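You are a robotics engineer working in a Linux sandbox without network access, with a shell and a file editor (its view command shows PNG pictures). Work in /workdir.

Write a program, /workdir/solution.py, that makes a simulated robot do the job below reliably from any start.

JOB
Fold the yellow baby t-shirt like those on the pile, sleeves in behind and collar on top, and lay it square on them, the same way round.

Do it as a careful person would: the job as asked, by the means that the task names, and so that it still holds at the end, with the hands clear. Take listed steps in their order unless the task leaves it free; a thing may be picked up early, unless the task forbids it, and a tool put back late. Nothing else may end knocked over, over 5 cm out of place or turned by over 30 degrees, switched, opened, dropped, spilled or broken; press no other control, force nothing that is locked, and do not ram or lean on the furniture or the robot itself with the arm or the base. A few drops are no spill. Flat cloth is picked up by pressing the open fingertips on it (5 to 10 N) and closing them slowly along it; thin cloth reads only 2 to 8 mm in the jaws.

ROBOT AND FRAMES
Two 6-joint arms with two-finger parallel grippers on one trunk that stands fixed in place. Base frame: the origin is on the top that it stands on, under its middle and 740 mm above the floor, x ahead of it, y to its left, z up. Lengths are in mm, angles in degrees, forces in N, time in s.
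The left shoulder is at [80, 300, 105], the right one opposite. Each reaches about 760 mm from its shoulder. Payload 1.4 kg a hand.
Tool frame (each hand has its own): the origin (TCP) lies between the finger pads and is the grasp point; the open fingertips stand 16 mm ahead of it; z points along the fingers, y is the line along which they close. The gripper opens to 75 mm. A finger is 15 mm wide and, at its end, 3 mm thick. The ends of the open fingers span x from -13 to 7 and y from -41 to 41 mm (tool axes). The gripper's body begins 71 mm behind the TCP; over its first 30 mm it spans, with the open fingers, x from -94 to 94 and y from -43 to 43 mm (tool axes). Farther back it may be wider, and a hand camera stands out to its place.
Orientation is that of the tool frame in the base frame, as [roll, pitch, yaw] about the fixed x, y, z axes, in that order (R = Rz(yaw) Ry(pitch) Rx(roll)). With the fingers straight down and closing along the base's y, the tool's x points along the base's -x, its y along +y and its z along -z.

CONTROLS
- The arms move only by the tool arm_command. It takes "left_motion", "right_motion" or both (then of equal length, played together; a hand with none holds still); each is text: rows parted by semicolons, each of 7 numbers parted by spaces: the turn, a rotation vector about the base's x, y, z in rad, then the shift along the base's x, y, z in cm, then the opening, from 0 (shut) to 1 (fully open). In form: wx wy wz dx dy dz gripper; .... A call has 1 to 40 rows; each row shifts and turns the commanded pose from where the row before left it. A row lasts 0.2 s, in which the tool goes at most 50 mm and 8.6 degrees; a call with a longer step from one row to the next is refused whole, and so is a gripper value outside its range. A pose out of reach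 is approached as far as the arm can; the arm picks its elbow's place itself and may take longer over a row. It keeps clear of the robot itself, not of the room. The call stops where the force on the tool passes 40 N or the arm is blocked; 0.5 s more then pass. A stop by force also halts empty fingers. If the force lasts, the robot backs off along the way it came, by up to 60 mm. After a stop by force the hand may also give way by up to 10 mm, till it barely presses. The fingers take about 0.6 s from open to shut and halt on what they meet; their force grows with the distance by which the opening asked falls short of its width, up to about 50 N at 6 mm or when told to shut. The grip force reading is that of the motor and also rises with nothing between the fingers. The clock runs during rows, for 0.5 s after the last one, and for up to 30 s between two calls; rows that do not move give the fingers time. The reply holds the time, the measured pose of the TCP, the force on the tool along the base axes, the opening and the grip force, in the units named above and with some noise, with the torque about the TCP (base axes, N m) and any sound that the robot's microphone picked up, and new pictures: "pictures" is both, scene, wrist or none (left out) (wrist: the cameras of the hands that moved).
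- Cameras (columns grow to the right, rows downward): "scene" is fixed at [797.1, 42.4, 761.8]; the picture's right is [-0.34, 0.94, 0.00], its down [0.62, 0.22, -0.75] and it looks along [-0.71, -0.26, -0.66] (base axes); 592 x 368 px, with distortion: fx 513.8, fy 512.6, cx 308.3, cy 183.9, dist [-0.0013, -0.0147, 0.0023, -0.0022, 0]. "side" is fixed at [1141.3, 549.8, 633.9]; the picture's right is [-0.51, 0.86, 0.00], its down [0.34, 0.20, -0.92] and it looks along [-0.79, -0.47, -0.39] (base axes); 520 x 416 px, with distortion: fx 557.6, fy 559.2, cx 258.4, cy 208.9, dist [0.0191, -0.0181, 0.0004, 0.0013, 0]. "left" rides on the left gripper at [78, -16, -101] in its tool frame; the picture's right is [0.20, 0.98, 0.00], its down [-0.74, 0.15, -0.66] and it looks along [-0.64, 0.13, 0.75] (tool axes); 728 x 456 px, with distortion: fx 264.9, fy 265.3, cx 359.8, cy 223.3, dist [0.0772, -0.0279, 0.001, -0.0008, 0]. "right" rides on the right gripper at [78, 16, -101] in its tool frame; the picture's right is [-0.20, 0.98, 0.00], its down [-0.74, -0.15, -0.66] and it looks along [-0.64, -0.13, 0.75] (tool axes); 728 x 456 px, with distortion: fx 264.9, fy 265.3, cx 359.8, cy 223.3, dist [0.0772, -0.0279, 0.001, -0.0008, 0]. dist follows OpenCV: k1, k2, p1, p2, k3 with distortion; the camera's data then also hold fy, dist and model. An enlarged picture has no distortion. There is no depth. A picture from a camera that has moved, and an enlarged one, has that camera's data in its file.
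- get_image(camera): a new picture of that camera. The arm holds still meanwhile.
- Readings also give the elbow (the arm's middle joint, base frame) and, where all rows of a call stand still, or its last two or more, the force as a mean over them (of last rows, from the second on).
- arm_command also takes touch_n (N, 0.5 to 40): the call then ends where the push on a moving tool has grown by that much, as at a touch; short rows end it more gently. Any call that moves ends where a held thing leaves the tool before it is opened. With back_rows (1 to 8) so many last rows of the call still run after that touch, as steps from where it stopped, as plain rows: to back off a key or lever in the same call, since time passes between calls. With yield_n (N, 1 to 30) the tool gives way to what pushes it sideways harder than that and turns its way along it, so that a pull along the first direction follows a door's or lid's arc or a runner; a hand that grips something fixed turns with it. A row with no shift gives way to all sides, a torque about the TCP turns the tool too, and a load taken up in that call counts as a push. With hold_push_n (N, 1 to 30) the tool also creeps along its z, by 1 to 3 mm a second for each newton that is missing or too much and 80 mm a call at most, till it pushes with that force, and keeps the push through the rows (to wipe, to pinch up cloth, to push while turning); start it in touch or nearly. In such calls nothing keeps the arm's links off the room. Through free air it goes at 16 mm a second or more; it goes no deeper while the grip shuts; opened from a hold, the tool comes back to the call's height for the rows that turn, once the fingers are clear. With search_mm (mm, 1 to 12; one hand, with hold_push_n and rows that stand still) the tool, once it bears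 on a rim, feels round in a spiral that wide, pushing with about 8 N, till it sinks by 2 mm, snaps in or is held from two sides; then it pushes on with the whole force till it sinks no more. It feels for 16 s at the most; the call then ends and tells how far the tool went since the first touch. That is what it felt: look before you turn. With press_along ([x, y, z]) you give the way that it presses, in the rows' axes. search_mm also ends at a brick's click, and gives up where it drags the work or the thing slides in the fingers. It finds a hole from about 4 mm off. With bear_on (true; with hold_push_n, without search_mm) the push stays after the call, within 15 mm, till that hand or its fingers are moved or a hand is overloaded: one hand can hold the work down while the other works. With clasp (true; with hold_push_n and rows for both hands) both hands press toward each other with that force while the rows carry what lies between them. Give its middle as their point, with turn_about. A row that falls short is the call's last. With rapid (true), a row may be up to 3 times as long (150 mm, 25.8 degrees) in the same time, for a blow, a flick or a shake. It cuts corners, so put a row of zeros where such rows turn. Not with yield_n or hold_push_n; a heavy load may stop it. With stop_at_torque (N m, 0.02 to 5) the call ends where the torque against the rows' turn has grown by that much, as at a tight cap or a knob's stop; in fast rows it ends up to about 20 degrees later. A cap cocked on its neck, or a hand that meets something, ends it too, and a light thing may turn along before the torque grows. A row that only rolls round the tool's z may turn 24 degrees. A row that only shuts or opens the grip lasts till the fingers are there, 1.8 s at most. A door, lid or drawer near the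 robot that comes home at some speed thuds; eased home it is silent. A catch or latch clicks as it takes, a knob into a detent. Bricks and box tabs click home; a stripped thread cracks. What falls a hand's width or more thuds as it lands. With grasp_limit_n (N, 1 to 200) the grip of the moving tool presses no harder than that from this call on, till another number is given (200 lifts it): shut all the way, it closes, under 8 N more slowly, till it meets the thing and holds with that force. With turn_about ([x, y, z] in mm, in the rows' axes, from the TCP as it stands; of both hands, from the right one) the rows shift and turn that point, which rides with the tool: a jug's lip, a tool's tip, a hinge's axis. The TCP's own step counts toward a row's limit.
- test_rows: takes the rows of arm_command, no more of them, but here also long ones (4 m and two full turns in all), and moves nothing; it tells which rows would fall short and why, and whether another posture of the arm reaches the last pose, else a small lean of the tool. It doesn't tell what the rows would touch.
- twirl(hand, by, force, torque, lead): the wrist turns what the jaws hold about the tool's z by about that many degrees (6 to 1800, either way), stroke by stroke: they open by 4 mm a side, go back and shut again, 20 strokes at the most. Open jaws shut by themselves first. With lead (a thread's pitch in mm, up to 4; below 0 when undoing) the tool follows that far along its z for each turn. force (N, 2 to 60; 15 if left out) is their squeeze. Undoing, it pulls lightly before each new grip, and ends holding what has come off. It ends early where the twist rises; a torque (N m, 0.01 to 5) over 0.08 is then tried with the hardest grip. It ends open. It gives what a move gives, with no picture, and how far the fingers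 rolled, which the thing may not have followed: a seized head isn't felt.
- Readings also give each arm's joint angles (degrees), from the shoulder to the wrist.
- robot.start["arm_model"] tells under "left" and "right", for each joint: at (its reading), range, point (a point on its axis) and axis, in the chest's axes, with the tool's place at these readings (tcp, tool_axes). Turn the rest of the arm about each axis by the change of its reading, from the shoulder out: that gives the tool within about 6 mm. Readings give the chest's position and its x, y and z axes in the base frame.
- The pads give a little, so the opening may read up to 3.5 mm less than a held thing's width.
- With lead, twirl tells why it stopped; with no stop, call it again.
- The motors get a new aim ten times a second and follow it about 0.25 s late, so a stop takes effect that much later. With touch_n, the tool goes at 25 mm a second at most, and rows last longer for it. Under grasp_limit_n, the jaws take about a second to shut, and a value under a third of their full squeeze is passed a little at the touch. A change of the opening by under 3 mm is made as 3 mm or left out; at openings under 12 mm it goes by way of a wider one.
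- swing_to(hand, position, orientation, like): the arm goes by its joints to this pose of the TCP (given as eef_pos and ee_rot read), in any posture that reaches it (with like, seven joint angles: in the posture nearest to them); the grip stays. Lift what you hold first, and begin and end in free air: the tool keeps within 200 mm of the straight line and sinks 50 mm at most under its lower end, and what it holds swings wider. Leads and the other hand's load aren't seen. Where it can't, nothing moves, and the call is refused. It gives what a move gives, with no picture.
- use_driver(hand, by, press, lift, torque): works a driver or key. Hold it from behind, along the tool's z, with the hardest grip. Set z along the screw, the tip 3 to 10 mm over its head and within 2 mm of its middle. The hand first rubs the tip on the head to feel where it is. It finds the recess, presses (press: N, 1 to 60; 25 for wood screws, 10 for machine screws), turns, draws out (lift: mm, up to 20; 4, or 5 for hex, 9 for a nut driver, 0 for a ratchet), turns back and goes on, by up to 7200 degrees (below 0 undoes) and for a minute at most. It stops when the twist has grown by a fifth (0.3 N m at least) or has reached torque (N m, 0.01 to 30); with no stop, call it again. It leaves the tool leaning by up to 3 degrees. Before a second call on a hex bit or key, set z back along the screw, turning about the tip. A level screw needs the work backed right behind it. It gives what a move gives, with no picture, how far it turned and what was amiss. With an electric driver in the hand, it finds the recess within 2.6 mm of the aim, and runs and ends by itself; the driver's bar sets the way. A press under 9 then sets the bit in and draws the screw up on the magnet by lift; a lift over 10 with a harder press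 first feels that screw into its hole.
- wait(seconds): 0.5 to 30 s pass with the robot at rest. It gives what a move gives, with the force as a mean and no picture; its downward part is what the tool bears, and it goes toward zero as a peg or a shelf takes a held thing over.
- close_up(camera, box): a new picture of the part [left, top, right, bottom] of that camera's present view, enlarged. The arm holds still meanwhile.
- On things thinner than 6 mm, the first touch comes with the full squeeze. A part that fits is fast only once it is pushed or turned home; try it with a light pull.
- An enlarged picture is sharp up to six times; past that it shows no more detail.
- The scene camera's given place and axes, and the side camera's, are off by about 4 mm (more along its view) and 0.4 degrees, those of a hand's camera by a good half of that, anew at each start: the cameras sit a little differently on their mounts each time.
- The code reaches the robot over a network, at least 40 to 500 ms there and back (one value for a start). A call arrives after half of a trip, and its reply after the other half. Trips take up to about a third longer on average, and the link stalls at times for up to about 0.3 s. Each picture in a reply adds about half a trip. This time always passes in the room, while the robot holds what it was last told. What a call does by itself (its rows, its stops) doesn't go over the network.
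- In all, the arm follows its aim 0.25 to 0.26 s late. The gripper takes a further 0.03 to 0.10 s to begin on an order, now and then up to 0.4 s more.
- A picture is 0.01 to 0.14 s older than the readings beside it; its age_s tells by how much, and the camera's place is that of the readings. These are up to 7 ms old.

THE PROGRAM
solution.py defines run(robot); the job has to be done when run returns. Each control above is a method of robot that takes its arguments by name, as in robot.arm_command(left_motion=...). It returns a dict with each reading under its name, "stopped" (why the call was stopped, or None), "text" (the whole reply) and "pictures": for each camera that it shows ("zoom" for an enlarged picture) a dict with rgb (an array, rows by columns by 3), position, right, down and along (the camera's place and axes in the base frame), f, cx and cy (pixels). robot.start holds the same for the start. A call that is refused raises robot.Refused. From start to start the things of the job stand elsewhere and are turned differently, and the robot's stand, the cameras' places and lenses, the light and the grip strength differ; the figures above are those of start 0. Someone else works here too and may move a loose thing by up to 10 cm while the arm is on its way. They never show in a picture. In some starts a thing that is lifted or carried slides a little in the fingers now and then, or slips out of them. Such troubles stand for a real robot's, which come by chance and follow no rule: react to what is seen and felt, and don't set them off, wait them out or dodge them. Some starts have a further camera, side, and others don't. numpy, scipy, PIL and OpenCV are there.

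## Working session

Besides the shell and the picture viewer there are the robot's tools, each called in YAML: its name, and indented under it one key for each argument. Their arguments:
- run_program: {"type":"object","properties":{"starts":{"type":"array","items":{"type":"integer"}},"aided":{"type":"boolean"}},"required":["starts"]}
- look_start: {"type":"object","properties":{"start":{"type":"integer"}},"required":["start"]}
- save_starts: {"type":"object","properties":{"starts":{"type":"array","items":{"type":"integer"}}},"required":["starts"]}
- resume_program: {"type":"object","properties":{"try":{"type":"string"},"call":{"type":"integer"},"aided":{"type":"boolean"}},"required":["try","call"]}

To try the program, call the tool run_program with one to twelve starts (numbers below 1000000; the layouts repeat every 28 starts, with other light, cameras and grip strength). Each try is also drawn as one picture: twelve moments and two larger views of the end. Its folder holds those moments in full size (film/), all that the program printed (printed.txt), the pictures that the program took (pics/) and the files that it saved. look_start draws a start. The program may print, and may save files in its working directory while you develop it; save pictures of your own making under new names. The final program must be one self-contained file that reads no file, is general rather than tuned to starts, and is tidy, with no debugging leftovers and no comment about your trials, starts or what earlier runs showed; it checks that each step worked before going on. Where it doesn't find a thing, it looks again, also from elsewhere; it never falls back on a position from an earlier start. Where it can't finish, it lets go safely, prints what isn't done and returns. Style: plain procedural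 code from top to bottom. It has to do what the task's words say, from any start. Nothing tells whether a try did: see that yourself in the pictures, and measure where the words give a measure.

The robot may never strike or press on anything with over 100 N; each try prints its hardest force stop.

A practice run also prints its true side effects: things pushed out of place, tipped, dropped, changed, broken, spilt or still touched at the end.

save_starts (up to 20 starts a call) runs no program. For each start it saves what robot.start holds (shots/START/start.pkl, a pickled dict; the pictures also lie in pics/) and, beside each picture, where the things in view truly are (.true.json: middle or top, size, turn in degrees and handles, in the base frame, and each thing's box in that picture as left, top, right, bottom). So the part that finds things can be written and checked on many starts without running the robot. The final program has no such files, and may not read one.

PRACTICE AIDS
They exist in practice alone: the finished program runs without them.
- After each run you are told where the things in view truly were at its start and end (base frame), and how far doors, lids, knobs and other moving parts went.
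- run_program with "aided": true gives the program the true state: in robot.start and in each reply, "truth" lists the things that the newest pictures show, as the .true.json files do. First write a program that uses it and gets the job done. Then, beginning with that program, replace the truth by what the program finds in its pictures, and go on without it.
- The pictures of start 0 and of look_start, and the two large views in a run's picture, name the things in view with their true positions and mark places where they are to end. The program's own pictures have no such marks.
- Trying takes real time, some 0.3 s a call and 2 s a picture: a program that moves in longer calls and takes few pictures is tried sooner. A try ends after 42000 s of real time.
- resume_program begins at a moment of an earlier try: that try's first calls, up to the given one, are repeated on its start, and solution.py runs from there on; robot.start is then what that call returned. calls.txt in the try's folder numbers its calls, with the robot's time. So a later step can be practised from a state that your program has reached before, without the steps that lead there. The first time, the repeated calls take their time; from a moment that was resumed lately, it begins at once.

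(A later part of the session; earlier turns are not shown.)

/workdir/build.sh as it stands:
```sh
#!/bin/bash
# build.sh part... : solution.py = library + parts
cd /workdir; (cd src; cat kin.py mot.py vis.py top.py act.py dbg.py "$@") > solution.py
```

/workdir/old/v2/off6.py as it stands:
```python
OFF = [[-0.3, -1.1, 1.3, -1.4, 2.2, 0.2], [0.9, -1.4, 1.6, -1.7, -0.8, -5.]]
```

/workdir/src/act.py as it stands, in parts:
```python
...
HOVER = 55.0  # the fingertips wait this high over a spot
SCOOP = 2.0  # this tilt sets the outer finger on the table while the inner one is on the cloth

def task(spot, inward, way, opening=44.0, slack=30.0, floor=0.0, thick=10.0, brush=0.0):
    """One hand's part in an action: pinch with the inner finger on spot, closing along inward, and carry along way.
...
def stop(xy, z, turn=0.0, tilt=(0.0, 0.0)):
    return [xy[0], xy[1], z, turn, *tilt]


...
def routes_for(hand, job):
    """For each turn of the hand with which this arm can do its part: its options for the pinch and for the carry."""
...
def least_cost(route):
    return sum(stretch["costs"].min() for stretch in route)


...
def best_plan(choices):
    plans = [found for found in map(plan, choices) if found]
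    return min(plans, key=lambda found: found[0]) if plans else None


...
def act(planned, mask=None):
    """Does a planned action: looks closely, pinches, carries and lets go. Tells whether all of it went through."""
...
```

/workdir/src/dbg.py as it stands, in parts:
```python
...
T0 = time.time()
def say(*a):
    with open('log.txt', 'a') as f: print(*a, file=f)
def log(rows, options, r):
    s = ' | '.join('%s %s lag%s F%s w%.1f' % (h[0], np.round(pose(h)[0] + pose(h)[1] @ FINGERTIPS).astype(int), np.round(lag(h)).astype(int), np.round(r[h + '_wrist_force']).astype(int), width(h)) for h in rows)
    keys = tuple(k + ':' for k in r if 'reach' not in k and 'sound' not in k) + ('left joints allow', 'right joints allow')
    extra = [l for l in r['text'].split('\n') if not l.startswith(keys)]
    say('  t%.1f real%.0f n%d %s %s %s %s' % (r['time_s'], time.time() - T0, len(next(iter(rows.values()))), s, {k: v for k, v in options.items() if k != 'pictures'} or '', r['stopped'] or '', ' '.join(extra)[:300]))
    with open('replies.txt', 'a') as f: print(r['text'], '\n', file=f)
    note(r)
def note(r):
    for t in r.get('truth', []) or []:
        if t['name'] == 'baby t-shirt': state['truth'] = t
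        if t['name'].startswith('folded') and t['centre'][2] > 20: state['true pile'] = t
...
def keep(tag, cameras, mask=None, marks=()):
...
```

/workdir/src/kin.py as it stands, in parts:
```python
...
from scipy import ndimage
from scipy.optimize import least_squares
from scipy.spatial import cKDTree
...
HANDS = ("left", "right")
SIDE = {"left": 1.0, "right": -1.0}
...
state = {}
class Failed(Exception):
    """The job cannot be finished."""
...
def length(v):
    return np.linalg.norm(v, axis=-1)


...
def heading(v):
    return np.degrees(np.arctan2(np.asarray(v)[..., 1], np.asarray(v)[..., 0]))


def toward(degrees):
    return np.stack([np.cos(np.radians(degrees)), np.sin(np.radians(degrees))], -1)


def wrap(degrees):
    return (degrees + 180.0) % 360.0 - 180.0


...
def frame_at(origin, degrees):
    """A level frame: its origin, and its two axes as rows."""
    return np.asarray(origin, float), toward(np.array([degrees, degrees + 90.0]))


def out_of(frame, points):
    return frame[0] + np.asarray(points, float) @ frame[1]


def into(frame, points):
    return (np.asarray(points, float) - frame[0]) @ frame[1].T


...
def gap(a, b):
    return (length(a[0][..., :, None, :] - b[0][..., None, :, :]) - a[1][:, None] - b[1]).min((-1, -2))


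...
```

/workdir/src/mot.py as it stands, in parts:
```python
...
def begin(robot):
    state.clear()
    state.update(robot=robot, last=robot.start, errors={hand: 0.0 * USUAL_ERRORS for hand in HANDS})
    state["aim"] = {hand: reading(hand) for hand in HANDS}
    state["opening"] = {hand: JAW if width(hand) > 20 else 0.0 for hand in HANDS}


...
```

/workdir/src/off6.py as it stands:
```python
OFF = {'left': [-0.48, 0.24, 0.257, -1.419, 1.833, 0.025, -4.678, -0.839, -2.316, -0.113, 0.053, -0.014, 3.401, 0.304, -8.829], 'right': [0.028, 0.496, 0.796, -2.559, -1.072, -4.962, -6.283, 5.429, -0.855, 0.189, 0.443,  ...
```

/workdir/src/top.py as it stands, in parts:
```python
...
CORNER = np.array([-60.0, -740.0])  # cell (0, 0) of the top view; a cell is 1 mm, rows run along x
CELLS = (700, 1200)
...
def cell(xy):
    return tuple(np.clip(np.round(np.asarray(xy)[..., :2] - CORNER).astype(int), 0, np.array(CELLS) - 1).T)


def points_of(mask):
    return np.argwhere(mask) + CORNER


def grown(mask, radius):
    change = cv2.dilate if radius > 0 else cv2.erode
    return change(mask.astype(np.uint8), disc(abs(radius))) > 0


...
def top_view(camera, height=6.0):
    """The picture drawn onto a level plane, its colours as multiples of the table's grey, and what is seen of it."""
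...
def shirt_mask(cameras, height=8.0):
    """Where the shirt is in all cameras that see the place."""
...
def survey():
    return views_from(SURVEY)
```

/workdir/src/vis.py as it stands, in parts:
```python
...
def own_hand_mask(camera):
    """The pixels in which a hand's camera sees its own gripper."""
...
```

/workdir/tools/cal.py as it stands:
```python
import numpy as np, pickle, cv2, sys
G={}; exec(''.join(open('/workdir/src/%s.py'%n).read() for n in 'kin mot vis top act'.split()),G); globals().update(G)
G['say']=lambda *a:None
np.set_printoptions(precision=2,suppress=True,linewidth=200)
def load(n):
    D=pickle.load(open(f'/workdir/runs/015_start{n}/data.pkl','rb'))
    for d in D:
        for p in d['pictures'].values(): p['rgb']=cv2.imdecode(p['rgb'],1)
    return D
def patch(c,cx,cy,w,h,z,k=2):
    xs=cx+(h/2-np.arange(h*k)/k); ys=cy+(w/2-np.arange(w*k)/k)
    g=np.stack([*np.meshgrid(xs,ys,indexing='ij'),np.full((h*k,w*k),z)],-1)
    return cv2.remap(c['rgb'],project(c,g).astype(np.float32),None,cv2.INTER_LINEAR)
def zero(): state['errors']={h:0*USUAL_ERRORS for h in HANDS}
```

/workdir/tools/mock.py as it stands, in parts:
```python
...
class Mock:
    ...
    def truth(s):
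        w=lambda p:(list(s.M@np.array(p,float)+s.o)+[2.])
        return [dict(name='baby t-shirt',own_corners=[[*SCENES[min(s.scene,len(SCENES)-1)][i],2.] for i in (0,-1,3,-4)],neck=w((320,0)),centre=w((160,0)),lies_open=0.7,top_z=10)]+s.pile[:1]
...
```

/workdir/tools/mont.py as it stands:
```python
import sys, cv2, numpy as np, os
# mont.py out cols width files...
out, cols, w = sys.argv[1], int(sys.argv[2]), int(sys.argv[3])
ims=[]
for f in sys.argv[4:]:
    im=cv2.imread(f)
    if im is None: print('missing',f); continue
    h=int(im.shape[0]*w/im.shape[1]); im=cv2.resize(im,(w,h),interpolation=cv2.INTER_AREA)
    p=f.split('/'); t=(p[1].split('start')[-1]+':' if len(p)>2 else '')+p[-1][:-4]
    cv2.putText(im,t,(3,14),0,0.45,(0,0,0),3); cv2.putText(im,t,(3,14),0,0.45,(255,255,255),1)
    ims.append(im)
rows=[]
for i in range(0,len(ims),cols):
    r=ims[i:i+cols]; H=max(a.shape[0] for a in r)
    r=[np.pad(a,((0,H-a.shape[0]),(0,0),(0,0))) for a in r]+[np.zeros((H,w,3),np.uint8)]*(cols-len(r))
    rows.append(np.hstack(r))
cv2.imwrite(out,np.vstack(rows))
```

```bash
cd /workdir; cat > tools/lg.sh <<'EOF'
#!/bin/bash
sed -e 's/real[0-9]* //' -e "s/{'rapid': True}//" -e "s/{'hold_push_n': [0-9.]*}/PUSH/" -e "s/'own_corners': //" -e 's/  */ /g' -e 's/\[ /[/g' /workdir/runs/$1/log.txt | cut -c1-${2:-190}
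EOF
chmod +x tools/lg.sh; tools/lg.sh 018_start6 | tail -n +13 | grep -v "w0.0 | r.*w0.0 $"; python3 tools/mont.py view/a.png 3 660 runs/018_start6/top*.png; ls runs/018_start6/pics/*left.png | tail -5
```

```text
turn ok True
KEPT 2 hem area 42944 {'top_z': 39.0, [[403, -3, 18], [197, -6, 27], [128, -150, 19], [428, -144, 5]], 'lies_open': 0.5, 'neck': [253, -108, 2]}
hem cost 32.22851883951707
 t109.5 n16 l [193 18 82] lag[4 0 3] F[2 0 1] w44.3 | r [384 -1 89] lag[4 -4 -2] F[-3 -2 0] w44.5 
close look left [213. 1.9] [3. 6.] 0.02
close look right [366.1 -7.8] [6. 4.] 0.03
 t110.9 n2 l [190 22 22] lag[7 -4 2] F[0 0 1] w44.3 | r [378 -7 27] lag[10 2 -1] F[2 2 0] w44.5 
 t112.2 n2 l [199 14 3] lag[4 0 1] F[-1 0 2] w44.3 | r [391 -2 10] lag[4 -2 -3] F[0 1 0] w44.5 
 inner finger off left [1.3 -3.3] along [0.7 -0.7 -0. ]
 inner finger off right [3.3 3. ] along [-1. -0.1 0. ]
 t114.5 n8 l [208 2 -1] lag[6 0 -3] F[-2 4 10] w5.0 | r [382 -2 -2] lag[-4 -1 -3] F[2 0 7] w3.5 PUSH 
 t123.4 n40 l [139 -12 21] lag[0 3 3] F[1 0 -2] w24.2 | r [140 -196 18] lag[-1 -5 1] F[-1 -2 0] w24.3 
 t124.6 n2 l [123 -16 69] lag[1 7 0] F[0 0 -2] w24.2 | r [121 -195 63] lag[2 -6 2] F[0 0 -1] w24.3 
hem ok True
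KEPT 3 side area 69535 {'top_z': 46.0, [[178, -211, 37], [121, -4, 11], [375, 34, 1], [300, -214, 1]], 'lies_open': 0.74, 'neck': [408, -138, 2]}
side cost 27.87171508134226
 t134.9 n23 l [348 43 96] lag[-1 -1 -1] F[-4 2 -1] w44.2 | r [168 13 96] lag[3 -2 -1] F[0 2 0] w44.0 
close look left [341.9 20. ] [2. 3.] 0.03
close look right [155.6 -5.2] [0. 1.] 0.01
 t136.3 n2 l [341 47 26] lag[6 -5 -2] F[-1 0 1] w44.2 | r [166 5 29] lag[4 6 -5] F[0 1 2] w44.0 
 t137.4 n2 l [350 39 6] lag[2 -1 -2] F[0 0 1] w44.2 | r [170 12 7] lag[4 3 -3] F[0 -1 1] w44.0 
 inner finger off left [2.9 -2.3] along [-0.2 -1. -0. ]
 inner finger off right [-0.4 0.9] along [-0.7 -0.7 0. ]
 t139.7 n8 l [343 27 -4] lag[4 -6 -3] F[-2 5 9] w4.5 | r [166 5 -2] lag[-4 -3 -3] F[1 3 9] w3.2 PUSH 
 t145.2 n22 l [352 -80 79] lag[-2 2 2] F[1 2 -1] w24.3 | r [151 -1 68] lag[6 5 6] F[0 1 0] w24.0 
side ok True
KEPT 4 side area 45740 {'top_z': 46.0, [[193, -130, 35], [152, 50, 4], [375, -51, 21], [299, -182, 1]], 'lies_open': 0.51, 'neck': [421, -58, 2]}
side cost 26.82848076131827
 t155.9 n20 l [174 -36 105] lag[3 2 0] F[0 2 0] w44.5 | r [303 -191 108] lag[1 -2 -3] F[-1 -1 0] w44.2 
close look left [170.9 -12.8] [2. -2.] 0.0
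close look right [303.3 -170.8] [1. -2.] 0.01
 t157.4 n3 l [173 -28 26] lag[4 -6 -2] F[0 0 1] w44.5 | r [294 -196 28] lag[9 3 -4] F[-1 0 1] w44.2 
 t158.5 n2 l [178 -36 6] lag[3 -2 -2] F[0 0 1] w44.5 | r [307 -191 8] lag[4 0 -4] F[0 -1 1] w44.2 
 inner finger off left [0.7 -2.3] along [-0.3 1. -0. ]
 inner finger off right [3.2 1.9] along [-0. 1. 0.]
 t160.8 n8 l [181 -33 0] lag[-5 10 -2] F[1 -4 7] w3.0 | r [303 -179 -4] lag[6 6 -3] F[-2 -2 7] w4.2 PUSH 
 t164.8 n15 l [165 -50 72] lag[-2 2 1] F[0 0 -2] w24.0 | r [370 -63 74] lag[1 1 4] F[-1 0 -1] w23.8 
side ok True
KEPT 5 half area 29124 {'top_z': 64.0, [[140, -150, 2], [119, -46, 12], [363, -99, 15], [358, -116, 32]], 'lies_open': 0.34, 'neck': [407, -97, 2]}
half cost 49.95514222512665
 t175.9 n21 l [138 -36 121] lag[1 -2 -3] F[0 1 -1] w50.4 | r [147 -162 120] lag[1 1 -1] F[0 0 2] w50.1 
close look left [163.2 -44.2] [1. 3.] 0.02
close look right [172. -153.3] [1. -7.] 0.02
 t177.5 n3 l [137 -31 41] lag[2 -7 -5] F[0 0 1] w50.4 | r [143 -165 36] lag[5 5 0] F[0 0 0] w50.1 
 t178.6 n2 l [139 -33 12] lag[2 -11 -5] F[-1 3 2] w50.2 | r [144 -165 7] lag[7 8 1] F[-2 -3 1] w49.9 
 inner finger off left [-0.3 5.8] along [1. -0.2 0. ]
 inner finger off right [-3.9 -5.2] along [1. 0.3 -0. ]
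 t181.4 n8 l [151 -40 2] lag[8 -10 0] F[-4 8 7] w1.9 | r [161 -162 -1] lag[8 13 2] F[-2 -6 0] w0.0 PUSH 
 t182.8 n3 l [150 -35 42] lag[1 -5 5] F[-1 2 -4] w39.8 | r [168 -160 44] lag[-6 -2 1] F[1 -2 2] w40.2 
half ok False
KEPT 6 end area 29753 {'top_z': 64.0, [[140, -149, 2], [135, -37, 18], [363, -99, 15], [358, -116, 32]], 'lies_open': 0.34, 'neck': [407, -97, 2]}
TRUTH {'centre': [279, -97, 16], 'top_z': 64.0, [[140, -149, 2], [135, -37, 18], [363, -99, 15], [358, -116, 32]], 'lies_open': 0.34, 'neck': [407, -97, 2]}
runs/018_start6/pics/083_left.png
runs/018_start6/pics/085_left.png
runs/018_start6/pics/086_left.png
runs/018_start6/pics/090_left.png
runs/018_start6/pics/092_left.png
```

View /workdir/view/a.png

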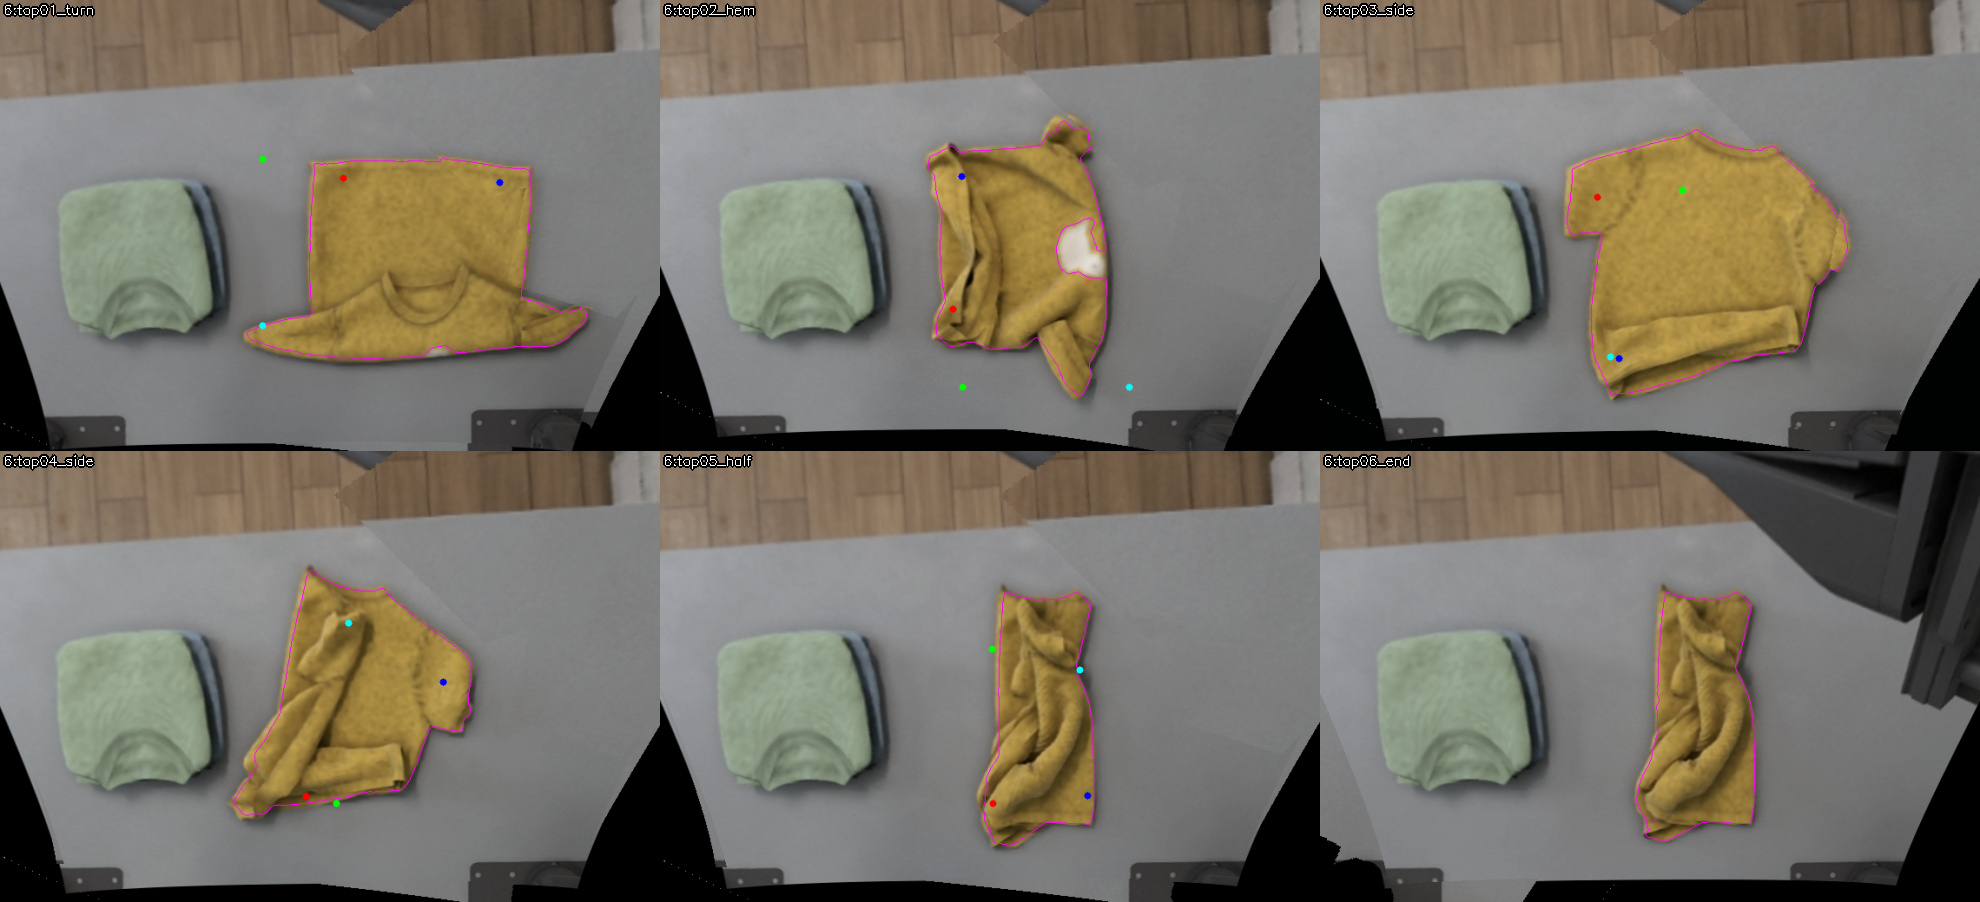

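```bash
cd /workdir
cat > src/fit.py <<'EOF'


# ---------------------------------------------------------------- the shirt's shape

# A flat t-shirt as (u, v): u runs from the hem to the collar, v from the middle to the side.
HALF_SHIRT = [(0.0, 122.0), (195.0, 119.0), (195.0, 162.0), (250.0, 190.0), (295.0, 103.0), (325.0, 43.0), (315.0, 15.0)]
SHIRT = np.array(HALF_SHIRT + [(u, -v) for u, v in HALF_SHIRT[::-1]])
OUTLINE = np.concatenate([np.linspace(a, b, int(length(b - a) / 3), endpoint=False)
                          for a, b in zip(SHIRT, np.roll(SHIRT, -1, 0))])
MIDDLE = np.array([165.0, 0.0])
CHEST = np.array([205.0, 0.0])
LOOP = 10.0  # the cloth that goes into the bend of a fold


def beyond(lie, points):
    """How far points of the flat shirt are beyond the crease of a lie: (x, y, turn, crease's direction and distance)."""
    return (points - MIDDLE) @ toward(lie[3]) - lie[4]


def placed(lie, points):
    """Where points of the flat shirt are on the table."""
    over = beyond(lie, points)
    back = np.maximum(over, 0.0) + np.maximum(over - LOOP, 0.0)
    return out_of(frame_at(lie[:2], lie[2]), points - MIDDLE - back[..., None] * toward(lie[3]))


def layers(lie, corner=CORNER, cells=CELLS, step=1.0):
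    """The cells covered by the part before the crease, and those covered by the part beyond it."""
    outline, over = (placed(lie, OUTLINE) - corner)[:, ::-1] / step, beyond(lie, OUTLINE) > 0
    parts = np.zeros((2, *cells), np.uint8)
    for part, points in zip(parts, (outline[~over], outline[over])):
        if len(points):
            cv2.fillPoly(part, [np.round(8 * points).astype(np.int32)], 1, shift=3)
    return parts > 0


def rings(mask):
    """The middle of a coarse mask, and the spectra of circles about it."""
    middle = np.argwhere(mask).mean(0)
    polar = cv2.warpPolar(np.pad(mask, 60).astype(np.float32), (60, 90), middle[::-1] + 60, 60, cv2.INTER_LINEAR)
    return middle, np.fft.rfft(polar * np.sqrt(np.arange(60) * np.pi / 45), axis=0)


def fitted_lies(mask):
    """Ways for the shirt to lie with one crease that give this outline, each after its misfit, the best first."""
    corner = np.round(points_of(mask).mean(0)) - 300.0
    x, y = (corner - CORNER + 300).astype(int)
    seen = np.pad(mask, 300)[x:x + 600:2, y:y + 600:2]
    middle, spectra = rings(seen[::2, ::2])
    guesses = []
    for crease in itertools.product(np.arange(0.0, 360.0, 12.0), np.arange(0.0, 215.0, 14.0)):
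        shape = layers(np.r_[0.0, 0.0, 0.0, crease], -300.0, (150, 150), 4.0).any(0)
        centre, own = rings(shape)
        shared = np.fft.irfft((spectra * own.conj()).sum(1))
        turn = -4.0 * shared.argmax()
        origin = out_of(frame_at(corner + 4 * middle, turn), 300.0 - 4 * centre)
        guesses.append((shape.sum() - 2 * shared.max(), np.r_[origin, turn, crease]))

    def misfit(lie):
        return (layers(lie, corner, seen.shape, 2.0).any(0) ^ seen).sum() / seen.sum()

    tried, fits = [], []
    for _, lie in sorted(guesses, key=lambda guess: guess[0]):
        if len(tried) < 10 and all(length(placed(lie, SHIRT) - placed(other, SHIRT)).max() > 70.0 for other in tried):
            tried.append(lie)
            simplex = lie + np.vstack([np.zeros(5), np.diag([8.0, 8.0, 4.0, 6.0, 10.0])])
            fit = minimize(misfit, lie, method="Nelder-Mead", options=dict(initial_simplex=simplex, xatol=0.5, fatol=1e-3))
            fits.append((fit.fun, fit.x))
    return sorted(fits, key=lambda fit: fit[0])
EOF
sed -i 's/import least_squares/import least_squares, minimize/' src/kin.py; sed -i 's/top.py act.py dbg.py/top.py fit.py act.py dbg.py/' build.sh; sed -i "s/'kin mot vis top act'/'kin mot vis top fit act'/" tools/cal.py
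cat > /tmp/c1.py <<'EOF'
exec(open('/workdir/tools/cal.py').read()); import glob,time
ims=[]
for f in sorted(sum([glob.glob('/workdir/runs/'+p) for p in sys.argv[1:]],[])):
    d=pickle.load(open(f,'rb')); cams=[c for c in d['cameras'] if c['hand']]
    if '/008' in f or '/01' in f and int(f.split('/')[3][:3])<16: cams=[c for c in cams if c['hand']=='left'][:1]
    for c in cams: c.setdefault('hidden',own_hand_mask(c)); c.pop('grey',None)
    mask=shirt_mask(cams); t=time.time(); fits=fitted_lies(mask); t=time.time()-t
    im=np.clip(top_view(cams[-1])[0]*125,0,255).astype(np.uint8).copy(); lie=fits[0][1]
    for L,col in zip(layers(lie),((255,0,255),(0,0,255))): im[L&~grown(L,-1)]=col
    for p in placed(lie,SHIRT[[0,-1]]): cv2.circle(im,[int(i) for i in cell(p)[::-1]],7,(255,0,0),2)
    for p,col in zip(d['truth']['own_corners'],[(255,0,0)]*2+[(0,255,0)]*2): cv2.circle(im,[int(i) for i in cell(p)[::-1]],4,col,-1)
    m=points_of(mask).mean(0); (x0,y0),(x1,y1)=cell([90,m[1]-230]),cell([510,m[1]+230]); im=cv2.resize(im[x0:x1,y0:y1][::-1,::-1],(330,300),interpolation=cv2.INTER_AREA)
    H=np.sort(placed(lie,SHIRT[[0,-1]]),0); alt=[m for m,l in fits if length(np.sort(placed(l,SHIRT[[0,-1]]),0)-H).max()>50]
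    cv2.putText(im,'%s %.3f %.3f A%d'%(f[14:-4].replace('_start','s').replace('/top',' '),fits[0][0],alt[0] if alt else 1,mask.sum()/1000),(2,14),0,0.45,(255,255,255)); ims.append(im)
print(t,len(ims))
while len(ims)%6: ims.append(ims[0]*0)
cv2.imwrite('/workdir/view/a.png',np.vstack([np.hstack(ims[i:i+6]) for i in range(0,len(ims),6)])[:,:,::-1])
EOF
python3 /tmp/c1.py '008*/top0[45]*.pkl' '01[68]*/top0[23]*.pkl'
```

```text
0.3448359966278076 28
```

View /workdir/view/a.png

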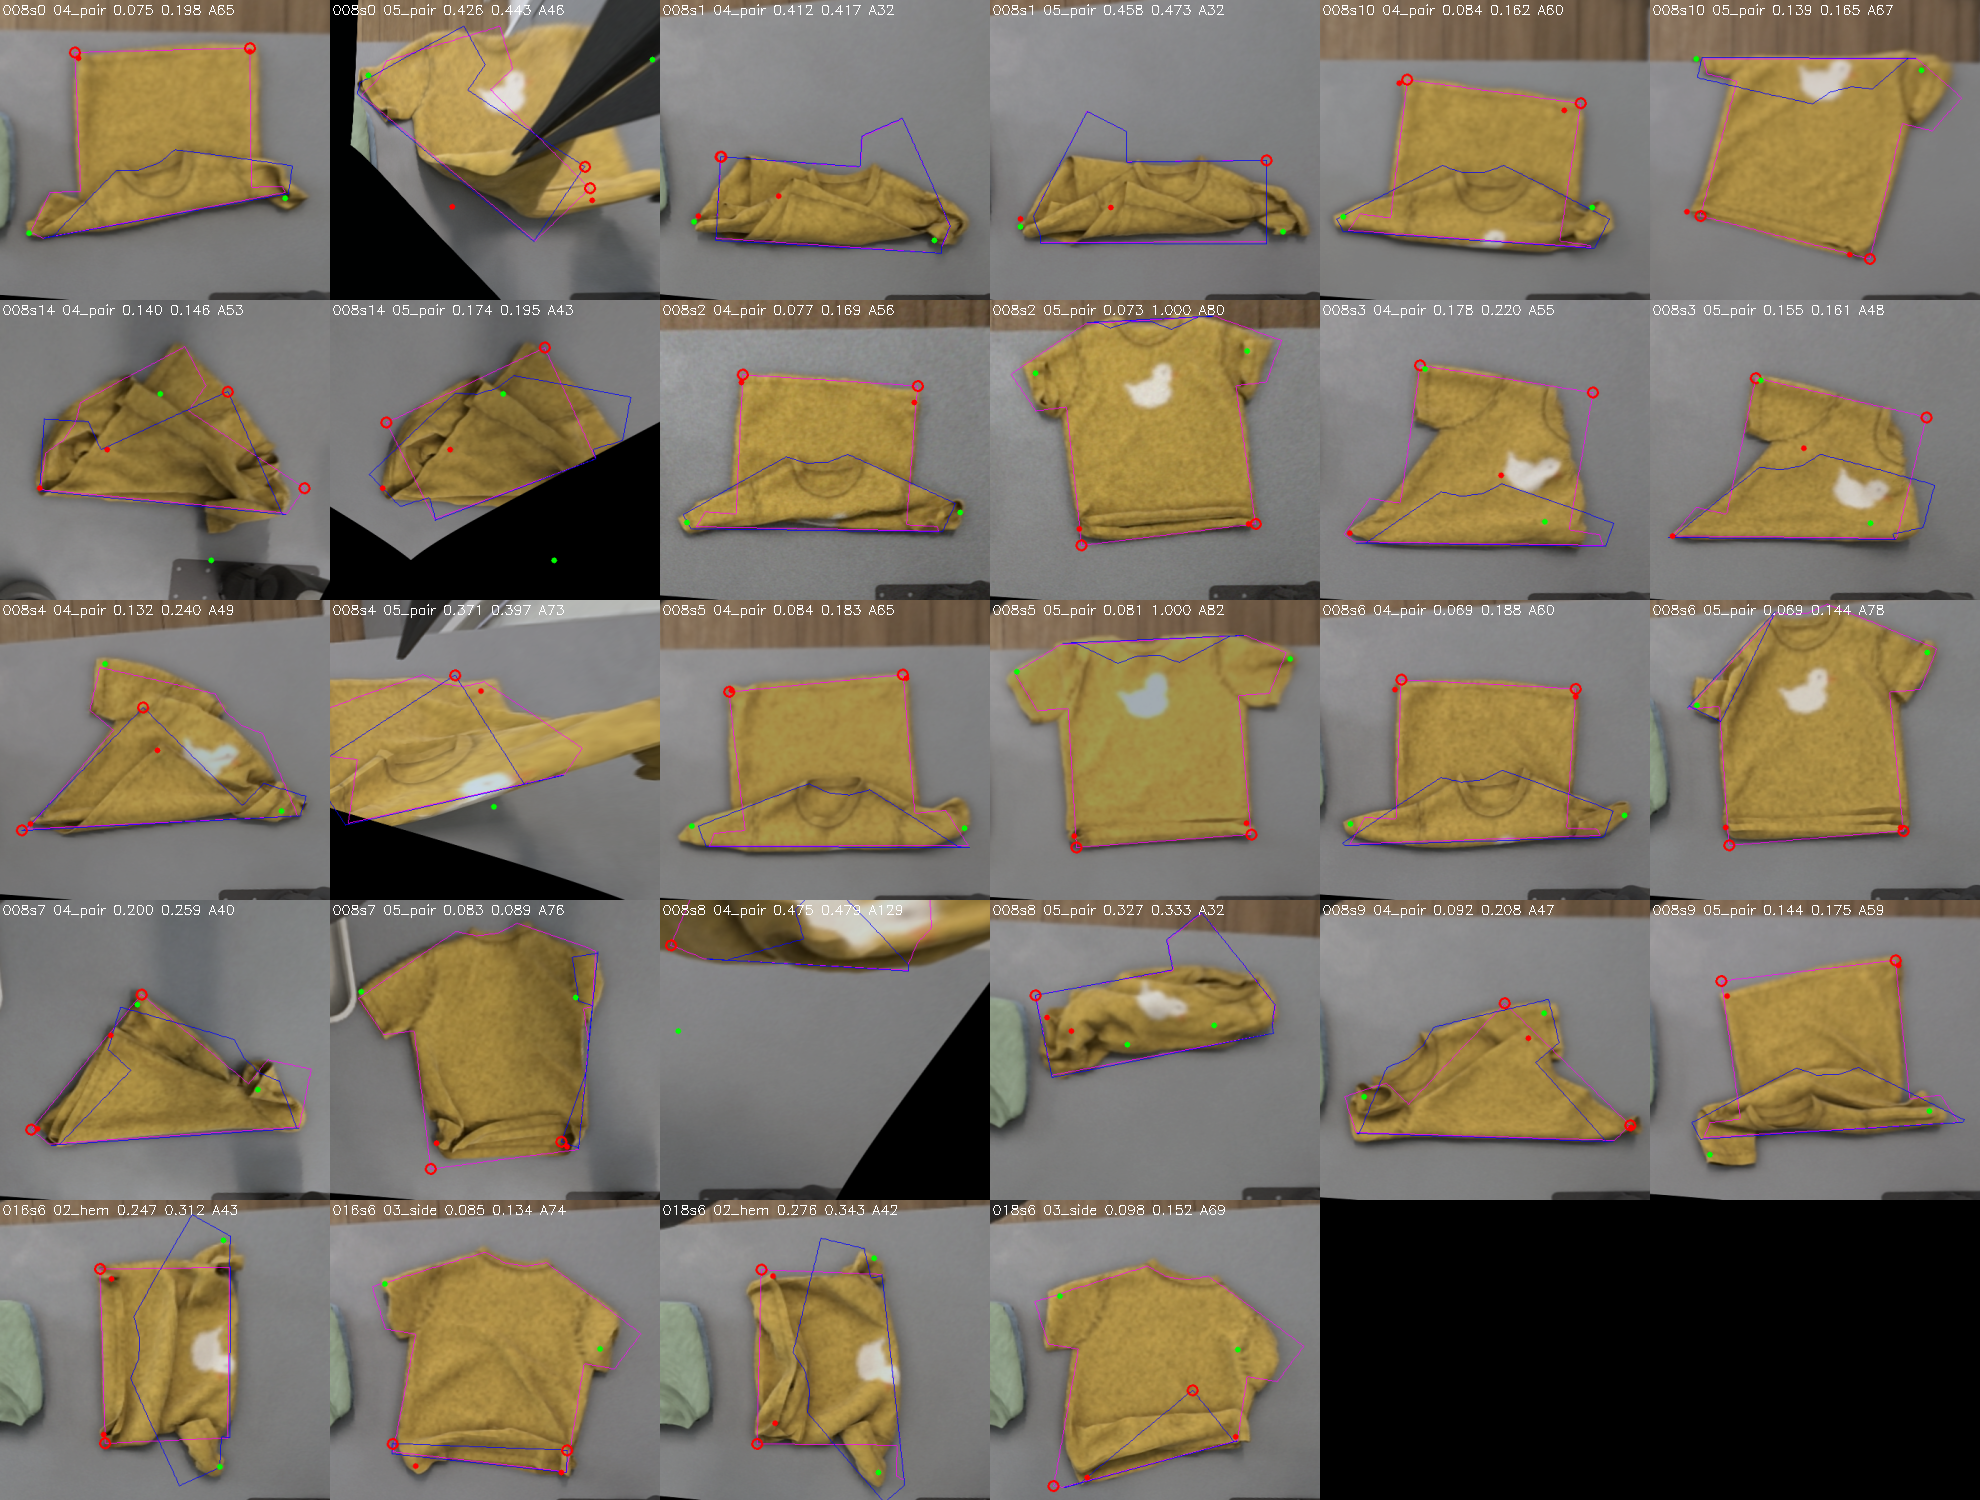

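```bash
cd /workdir; cat >> src/fit.py <<'EOF'


def refitted(frame, mask, points):
    """The frame near this one that lays these points of the flat shirt's outline on the mask's, and their misses."""
    depth = ndimage.gaussian_filter(ndimage.distance_transform_edt(~mask) - ndimage.distance_transform_edt(mask), 1.5)

    def misses(x):
        return ndimage.map_coordinates(depth, (out_of(frame_at(x[:2], x[2]), points) - CORNER).T, order=1, mode="nearest")

    x = np.r_[frame[0], heading(frame[1][0])]
    for scale in (12.0, 4.0):
        x = least_squares(misses, x, loss="cauchy", f_scale=scale).x
    return frame_at(x[:2], x[2]), misses(x)
EOF
cat > src/e10.py <<'EOF'

def edge(mask, frame, u, side):
    q = into(frame, points_of(mask)); return side * (side * q[np.abs(q[:, 0] - u) < 5, 1]).max()
def ends(mask, frame, v):
    q = into(frame, points_of(mask)); u = q[np.abs(q[:, 1] - v) < 5, 0]; return u.min(), u.max()
def do(tag, choices, cams, mask):
    p = best_plan(choices)
    keep(tag, cams, mask, [j['spot'] for j in (p[1] if p else choices[0]).values()] + [j['way'][-3, :2] for j in (p[1] if p else choices[0]).values()])
    if p is None: raise Failed('no plan ' + tag)
    state['did'] = p[1]; say(tag, 'cost', p[0]); ok = act(p, mask); say(tag, 'ok', ok)
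    return ok
def hem_spots(mask):
    c = np.array(state['truth']['own_corners'])[:2, :2]; a = heading(c[1] - c[0]) + 90
    f = frame_at(c.mean(0), a if toward(a) @ (points_of(mask).mean(0) - c.mean(0)) > 0 else a + 180); spots = []
    for side in (1, -1):
        v = edge(mask, f, 22, side) - 22 * side; spots.append(out_of(f, (ends(mask, f, v)[0] + 22, v)))
    return spots, f[1][0]
def turn_hem():
    cams = survey(); mask = shirt_mask(cams); cs, w = hem_spots(mask); cs.sort(key=lambda c: -c[1]); jobs = {}
    mid = (cs[0] + cs[1]) / 2; a0 = heading(cs[0] - cs[1]); a1 = 180.0
    for h, p in zip(HANDS, cs):
        S = lambda c, t, z, tilt=(0, 0): stop(np.array(c) + SIDE[h] * 100 * toward(a0 + (a1 - a0) * t), z, (a1 - a0) * t, tilt)
        way = [S(mid, 0, 80), S((mid + (290, -130)) / 2, 0.1, 200), S((290, -130), 0.35, 320), S((290, -130), 0.7, 335), S((290, -150), 1, 335), S((290, -150), 1, 290), S((290, -130), 1, 180), S((290, -80), 1, 80, (0, -10)), S((290, -30), 1, 25, (0, -20)), S((290, 10), 1, 8, (0, -30))]
        jobs[h] = task(p, w, way, brush=15.0)
    return do('turn', [jobs], cams, mask)
def hem_spread(x0, yc):
    cams = survey(); mask = shirt_mask(cams); cs, w = hem_spots(mask); cs.sort(key=lambda c: c[0]); jobs = {}
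    mid = (cs[0] + cs[1]) / 2; a0 = heading(cs[0] - cs[1]); a1 = 90.0
    for h, p in zip(HANDS, cs):
        S = lambda c, t, z, tilt=0: stop(np.array(c) + SIDE[h] * 100 * toward(a0 + (a1 - a0) * t), z, (a1 - a0) * t, (tilt, 0))
        way = [S(mid, 0, 80), S((mid + (290, yc)) / 2, 0.05, 200), S((300, yc), 0.3, 320), S((330, yc), 0.7, 340), S((x0 + 250, yc), 1, 345), S((x0 + 330, yc), 1, 340), S((x0 + 330, yc), 1, 345), S((x0 + 310, yc), 1, 290),
               S((x0 + 250, yc), 1, 220), S((x0 + 180, yc), 1, 150), S((x0 + 110, yc), 1, 80, 10), S((x0 + 60, yc), 1, 30, 20), S((x0 + 22, yc), 1, 8, 30)]
        jobs[h] = task(p, w, way, brush=15.0)
    return do('hem', [jobs], cams, mask)
def side_fold(side, pull):
    cams = survey(); mask = shirt_mask(cams); U, V = OUTLINE.T; firm = (U > 30) & (np.abs(V) < 125)
    if side > 0:
        lie = fitted_lies(mask)[0][1]; state['f'] = frame_at(out_of(frame_at(lie[:2], lie[2]), -MIDDLE), lie[2])
    else: firm &= V < 45
    f, miss = refitted(state['f'], mask, OUTLINE[firm]); w = side * f[1][1]; q = into(f, points_of(mask))
    say('frame', f[0], heading(f[1][0]), 'miss', np.percentile(miss, [10, 50, 90]), 'edges', [[int(edge(mask, f, u, s)) for u in (25, 100, 170, 240, 290)] for s in (1, -1)], 'hem', [int(ends(mask, f, v)[0]) for v in (-90, -40, 20)])
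    up = q[q[:, 0] > 170]; tip = up[up[:, 1] * side > (up[:, 1] * side).max() - 30].mean(0); u0 = ends(mask, f, side * 95)[0] + 26
    S = lambda u, a, z, t=0: stop(out_of(f, (u, side * (a + pull))), z, 0, w * t); e = side * edge(mask, f, tip[0], side) - 22; b = 2 * 80 + 8 - e
    hem = [S(u0, 98 - pull / 2, 40 + pull / 4), S(u0, 88, 45 + pull / 4), S(u0, 70, 56), S(u0, 48, 52, 10), S(u0, 32, 38, 25), S(u0, 38, 14, 35)]
    cuff = [S(tip[0], e - 8 - pull / 2, 45 + pull / 3), S(tip[0], e - 18, 55 + pull / 4), S(tip[0], 115, 80), S(tip[0] + 4, 70, 82, 10), S(tip[0] + 6, b + 20, 55, 25), S(tip[0] + 8, b, 20, 35)]
    parts = [task(out_of(f, (u, edge(mask, f, u, side) - side * 22)), -w, way) for u, way in ((u0, hem), (tip[0], cuff))]
    ok = do('side', [dict(zip(HANDS, parts)), dict(zip(HANDS, parts[::-1]))], cams, mask)
    state['f'] = (f[0] + w * pull * ok, f[1]); return ok
def half_fold(slide):
    cams = survey(); mask = shirt_mask(cams); f = state['f']; jobs = {}; q = into(f, points_of(mask)); top = q[:, 0].max()
    say('top', top, 'edges', [[int(edge(mask, f, u, s)) for u in (25, 100, 170, 240, 290)] for s in (1, -1)])
    mids = [(edge(mask, f, u, 1) + edge(mask, f, u, -1)) / 2 for u in (q[:, 0].min() + 25, top - 60)]
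    for h in HANDS:
        v = mids[0] + SIDE[h] * 52; u = ends(mask, f, v)[0]; a = u + 24; b = top - slide - 46; r = (top - 46 - a) / 2; c = b - r
        S = lambda x, z, t, tilt: stop(out_of(f, (x, v + (mids[1] - mids[0]) * t)), z, 0, -f[1][0] * tilt)
        way = [S(a + 5, 60, 0, 0), S(a + 0.25 * (c - a), 0.85 * r, 0.3, 0), S(c, 0.92 * r, 0.6, 5), S(c + 0.55 * r, 0.72 * r, 0.9, 15), S(c + 0.88 * r, 0.42 * r, 1, 25), S(b, 24, 1, 35)]
        jobs[h] = task(out_of(f, (a, v)), f[1][0], way, 48.0, thick=18.0)
    return do('half', [jobs], cams, mask)
def transfer():
    cams = survey(); mask = shirt_mask(cams, 18.0); f = state['f']; q = into(f, points_of(mask)); top = q[:, 0].max(); mid = (edge(mask, f, top - 55, 1) + edge(mask, f, top - 55, -1)) / 2
    t = state['true pile']; P = frame_at(t['centre'][:2], t['yaw'] - 90); T = wrap(t['yaw'] - 90 - heading(f[1][0])); jobs = {}
    for h in HANDS:
        v = SIDE[h] * 53; u = ends(mask, f, mid + v)[1]
        A = lambda a, z: stop(out_of(f, (u - a, mid + v)), z); B = lambda a, z, t=0: stop(out_of(P, (a, v)), z, T, P[1][0] * t)
        way = [A(44, 60), A(80, 140), A(130, 215), B(100, 215), B(100, 190), B(45, 140), B(-10, 95, 15), B(-50, 58, 30)]
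        jobs[h] = task(out_of(f, (u - 40, mid + v)), -f[1][0], way, 62.0, thick=25.0)
    return do('transfer', [jobs], cams, mask)
def run(robot):
    begin(robot); note(robot.start); state['push'] = 9.0
    state['errors'] = {h: np.array(OFF[h]) for h in HANDS}
    try:
        for step, *args in [(turn_hem,), (hem_spread, 150.0, -105.0), (side_fold, 1, 80.0), (side_fold, -1, 0.0), (half_fold, 40.0), (transfer,)]:
            state['peek'] = step is transfer
            if not (step(*args) or step(*args) or step(*args)): raise Failed('slip')
    except Failed as e: print(e)
    cams = survey(); keep('end', cams, shirt_mask(cams)); truth('side'); truth('scene')
    print('real', int(time.time() - T0))
EOF
sed -i 's/^SCOOP = 2.0/SCOOP = 3.0/' src/act.py
./build.sh off6.py e10.py; timeout 500 python3 tools/mock.py 6 2>&1 | tail; grep cost /tmp/mock/log.txt
```

```text
no plan hem
real 1
mock 6 t 23 held 10 calls 8
turn cost 20.115863605361742
```

```bash
cd /workdir; cat >> src/dbg.py <<'EOF'
def why(choices):
    for jobs in choices:
        R = {h: routes_for(h, jobs[h]) for h in jobs}
        for h in R:
            say('WHY', h, jobs[h]['spot'], jobs[h]['inward'], [(round(least_cost(r)), round(heading(-r[0]['axes'][0, 0, :, 0]))) for r in R[h]])
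            if not R[h]: say('   stops ok', [len(routes_for(h, dict(jobs[h], way=jobs[h]['way'][:k + 1]))) for k in range(len(jobs[h]['way']))])
        if len(R) == 2 and all(R.values()):
            g = [[gap((l["balls"][0][:, None], l["balls"][1]), r["balls"]) for l, r in zip(*routes)] for routes in itertools.product(*R.values())]
            b = max(g, key=lambda x: min(y.min(-1).max() for y in x)); say('   gaps', b[0].max((0, 1)).round(), b[1].max((0, 1)).round())
EOF
sed -i "s/    if p is None: raise Failed('no plan ' + tag)/    if p is None: why(choices); raise Failed('no plan ' + tag)/" src/e10.py; ./build.sh off6.py e10.py; timeout 500 python3 tools/mock.py 6 2>&1 | tail; grep -A1 WHY /tmp/mock/log.txt
```

```text
no plan hem
real 2
mock 6 t 23 held 10 calls 8
WHY left [191.  -8.] [-0. -1.] [(23, -180), (35, -165), (47, -150), (77, -1), (80, -16), (83, -30), (89, 14), (101, 29)]
WHY right [389.  -7.] [-0. -1.] [(54, 0), (57, -15), (64, 15), (64, -30), (76, 30), (114, 151), (117, 166)]
   gaps [-13.  12.] [ 37.   7. -41. 102.  82.  77.  77.  71.  82. 100. 111. 108.  23.  49. -17.]
```

```bash
cd /workdir; sed -i "s/jobs\[h\] = task(p, w, way, brush=15.0)/jobs[h] = task(p, w + unit(mid - p), way, slack=50.0, brush=10.0)/" src/e10.py; ./build.sh off6.py e10.py; timeout 500 python3 tools/mock.py 6 2>&1 | tail; grep -A1 -e WHY /tmp/mock/log.txt; grep cost /tmp/mock/log.txt
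```

```text
WARN call 12 ('left', 'table') (39, array([161.,   6.,  25.]))
WARN call 13 ('left', 'table') (1, array([161.,   6.,  27.]))
real 5
mock 6 t 118 held 52 calls 40
turn cost 43.16437648168076
hem cost 37.15401390396636
side cost 10.755297708688072
side cost 31.839598168088507
half cost 46.637084943353116
transfer cost 48.84859081878005
```

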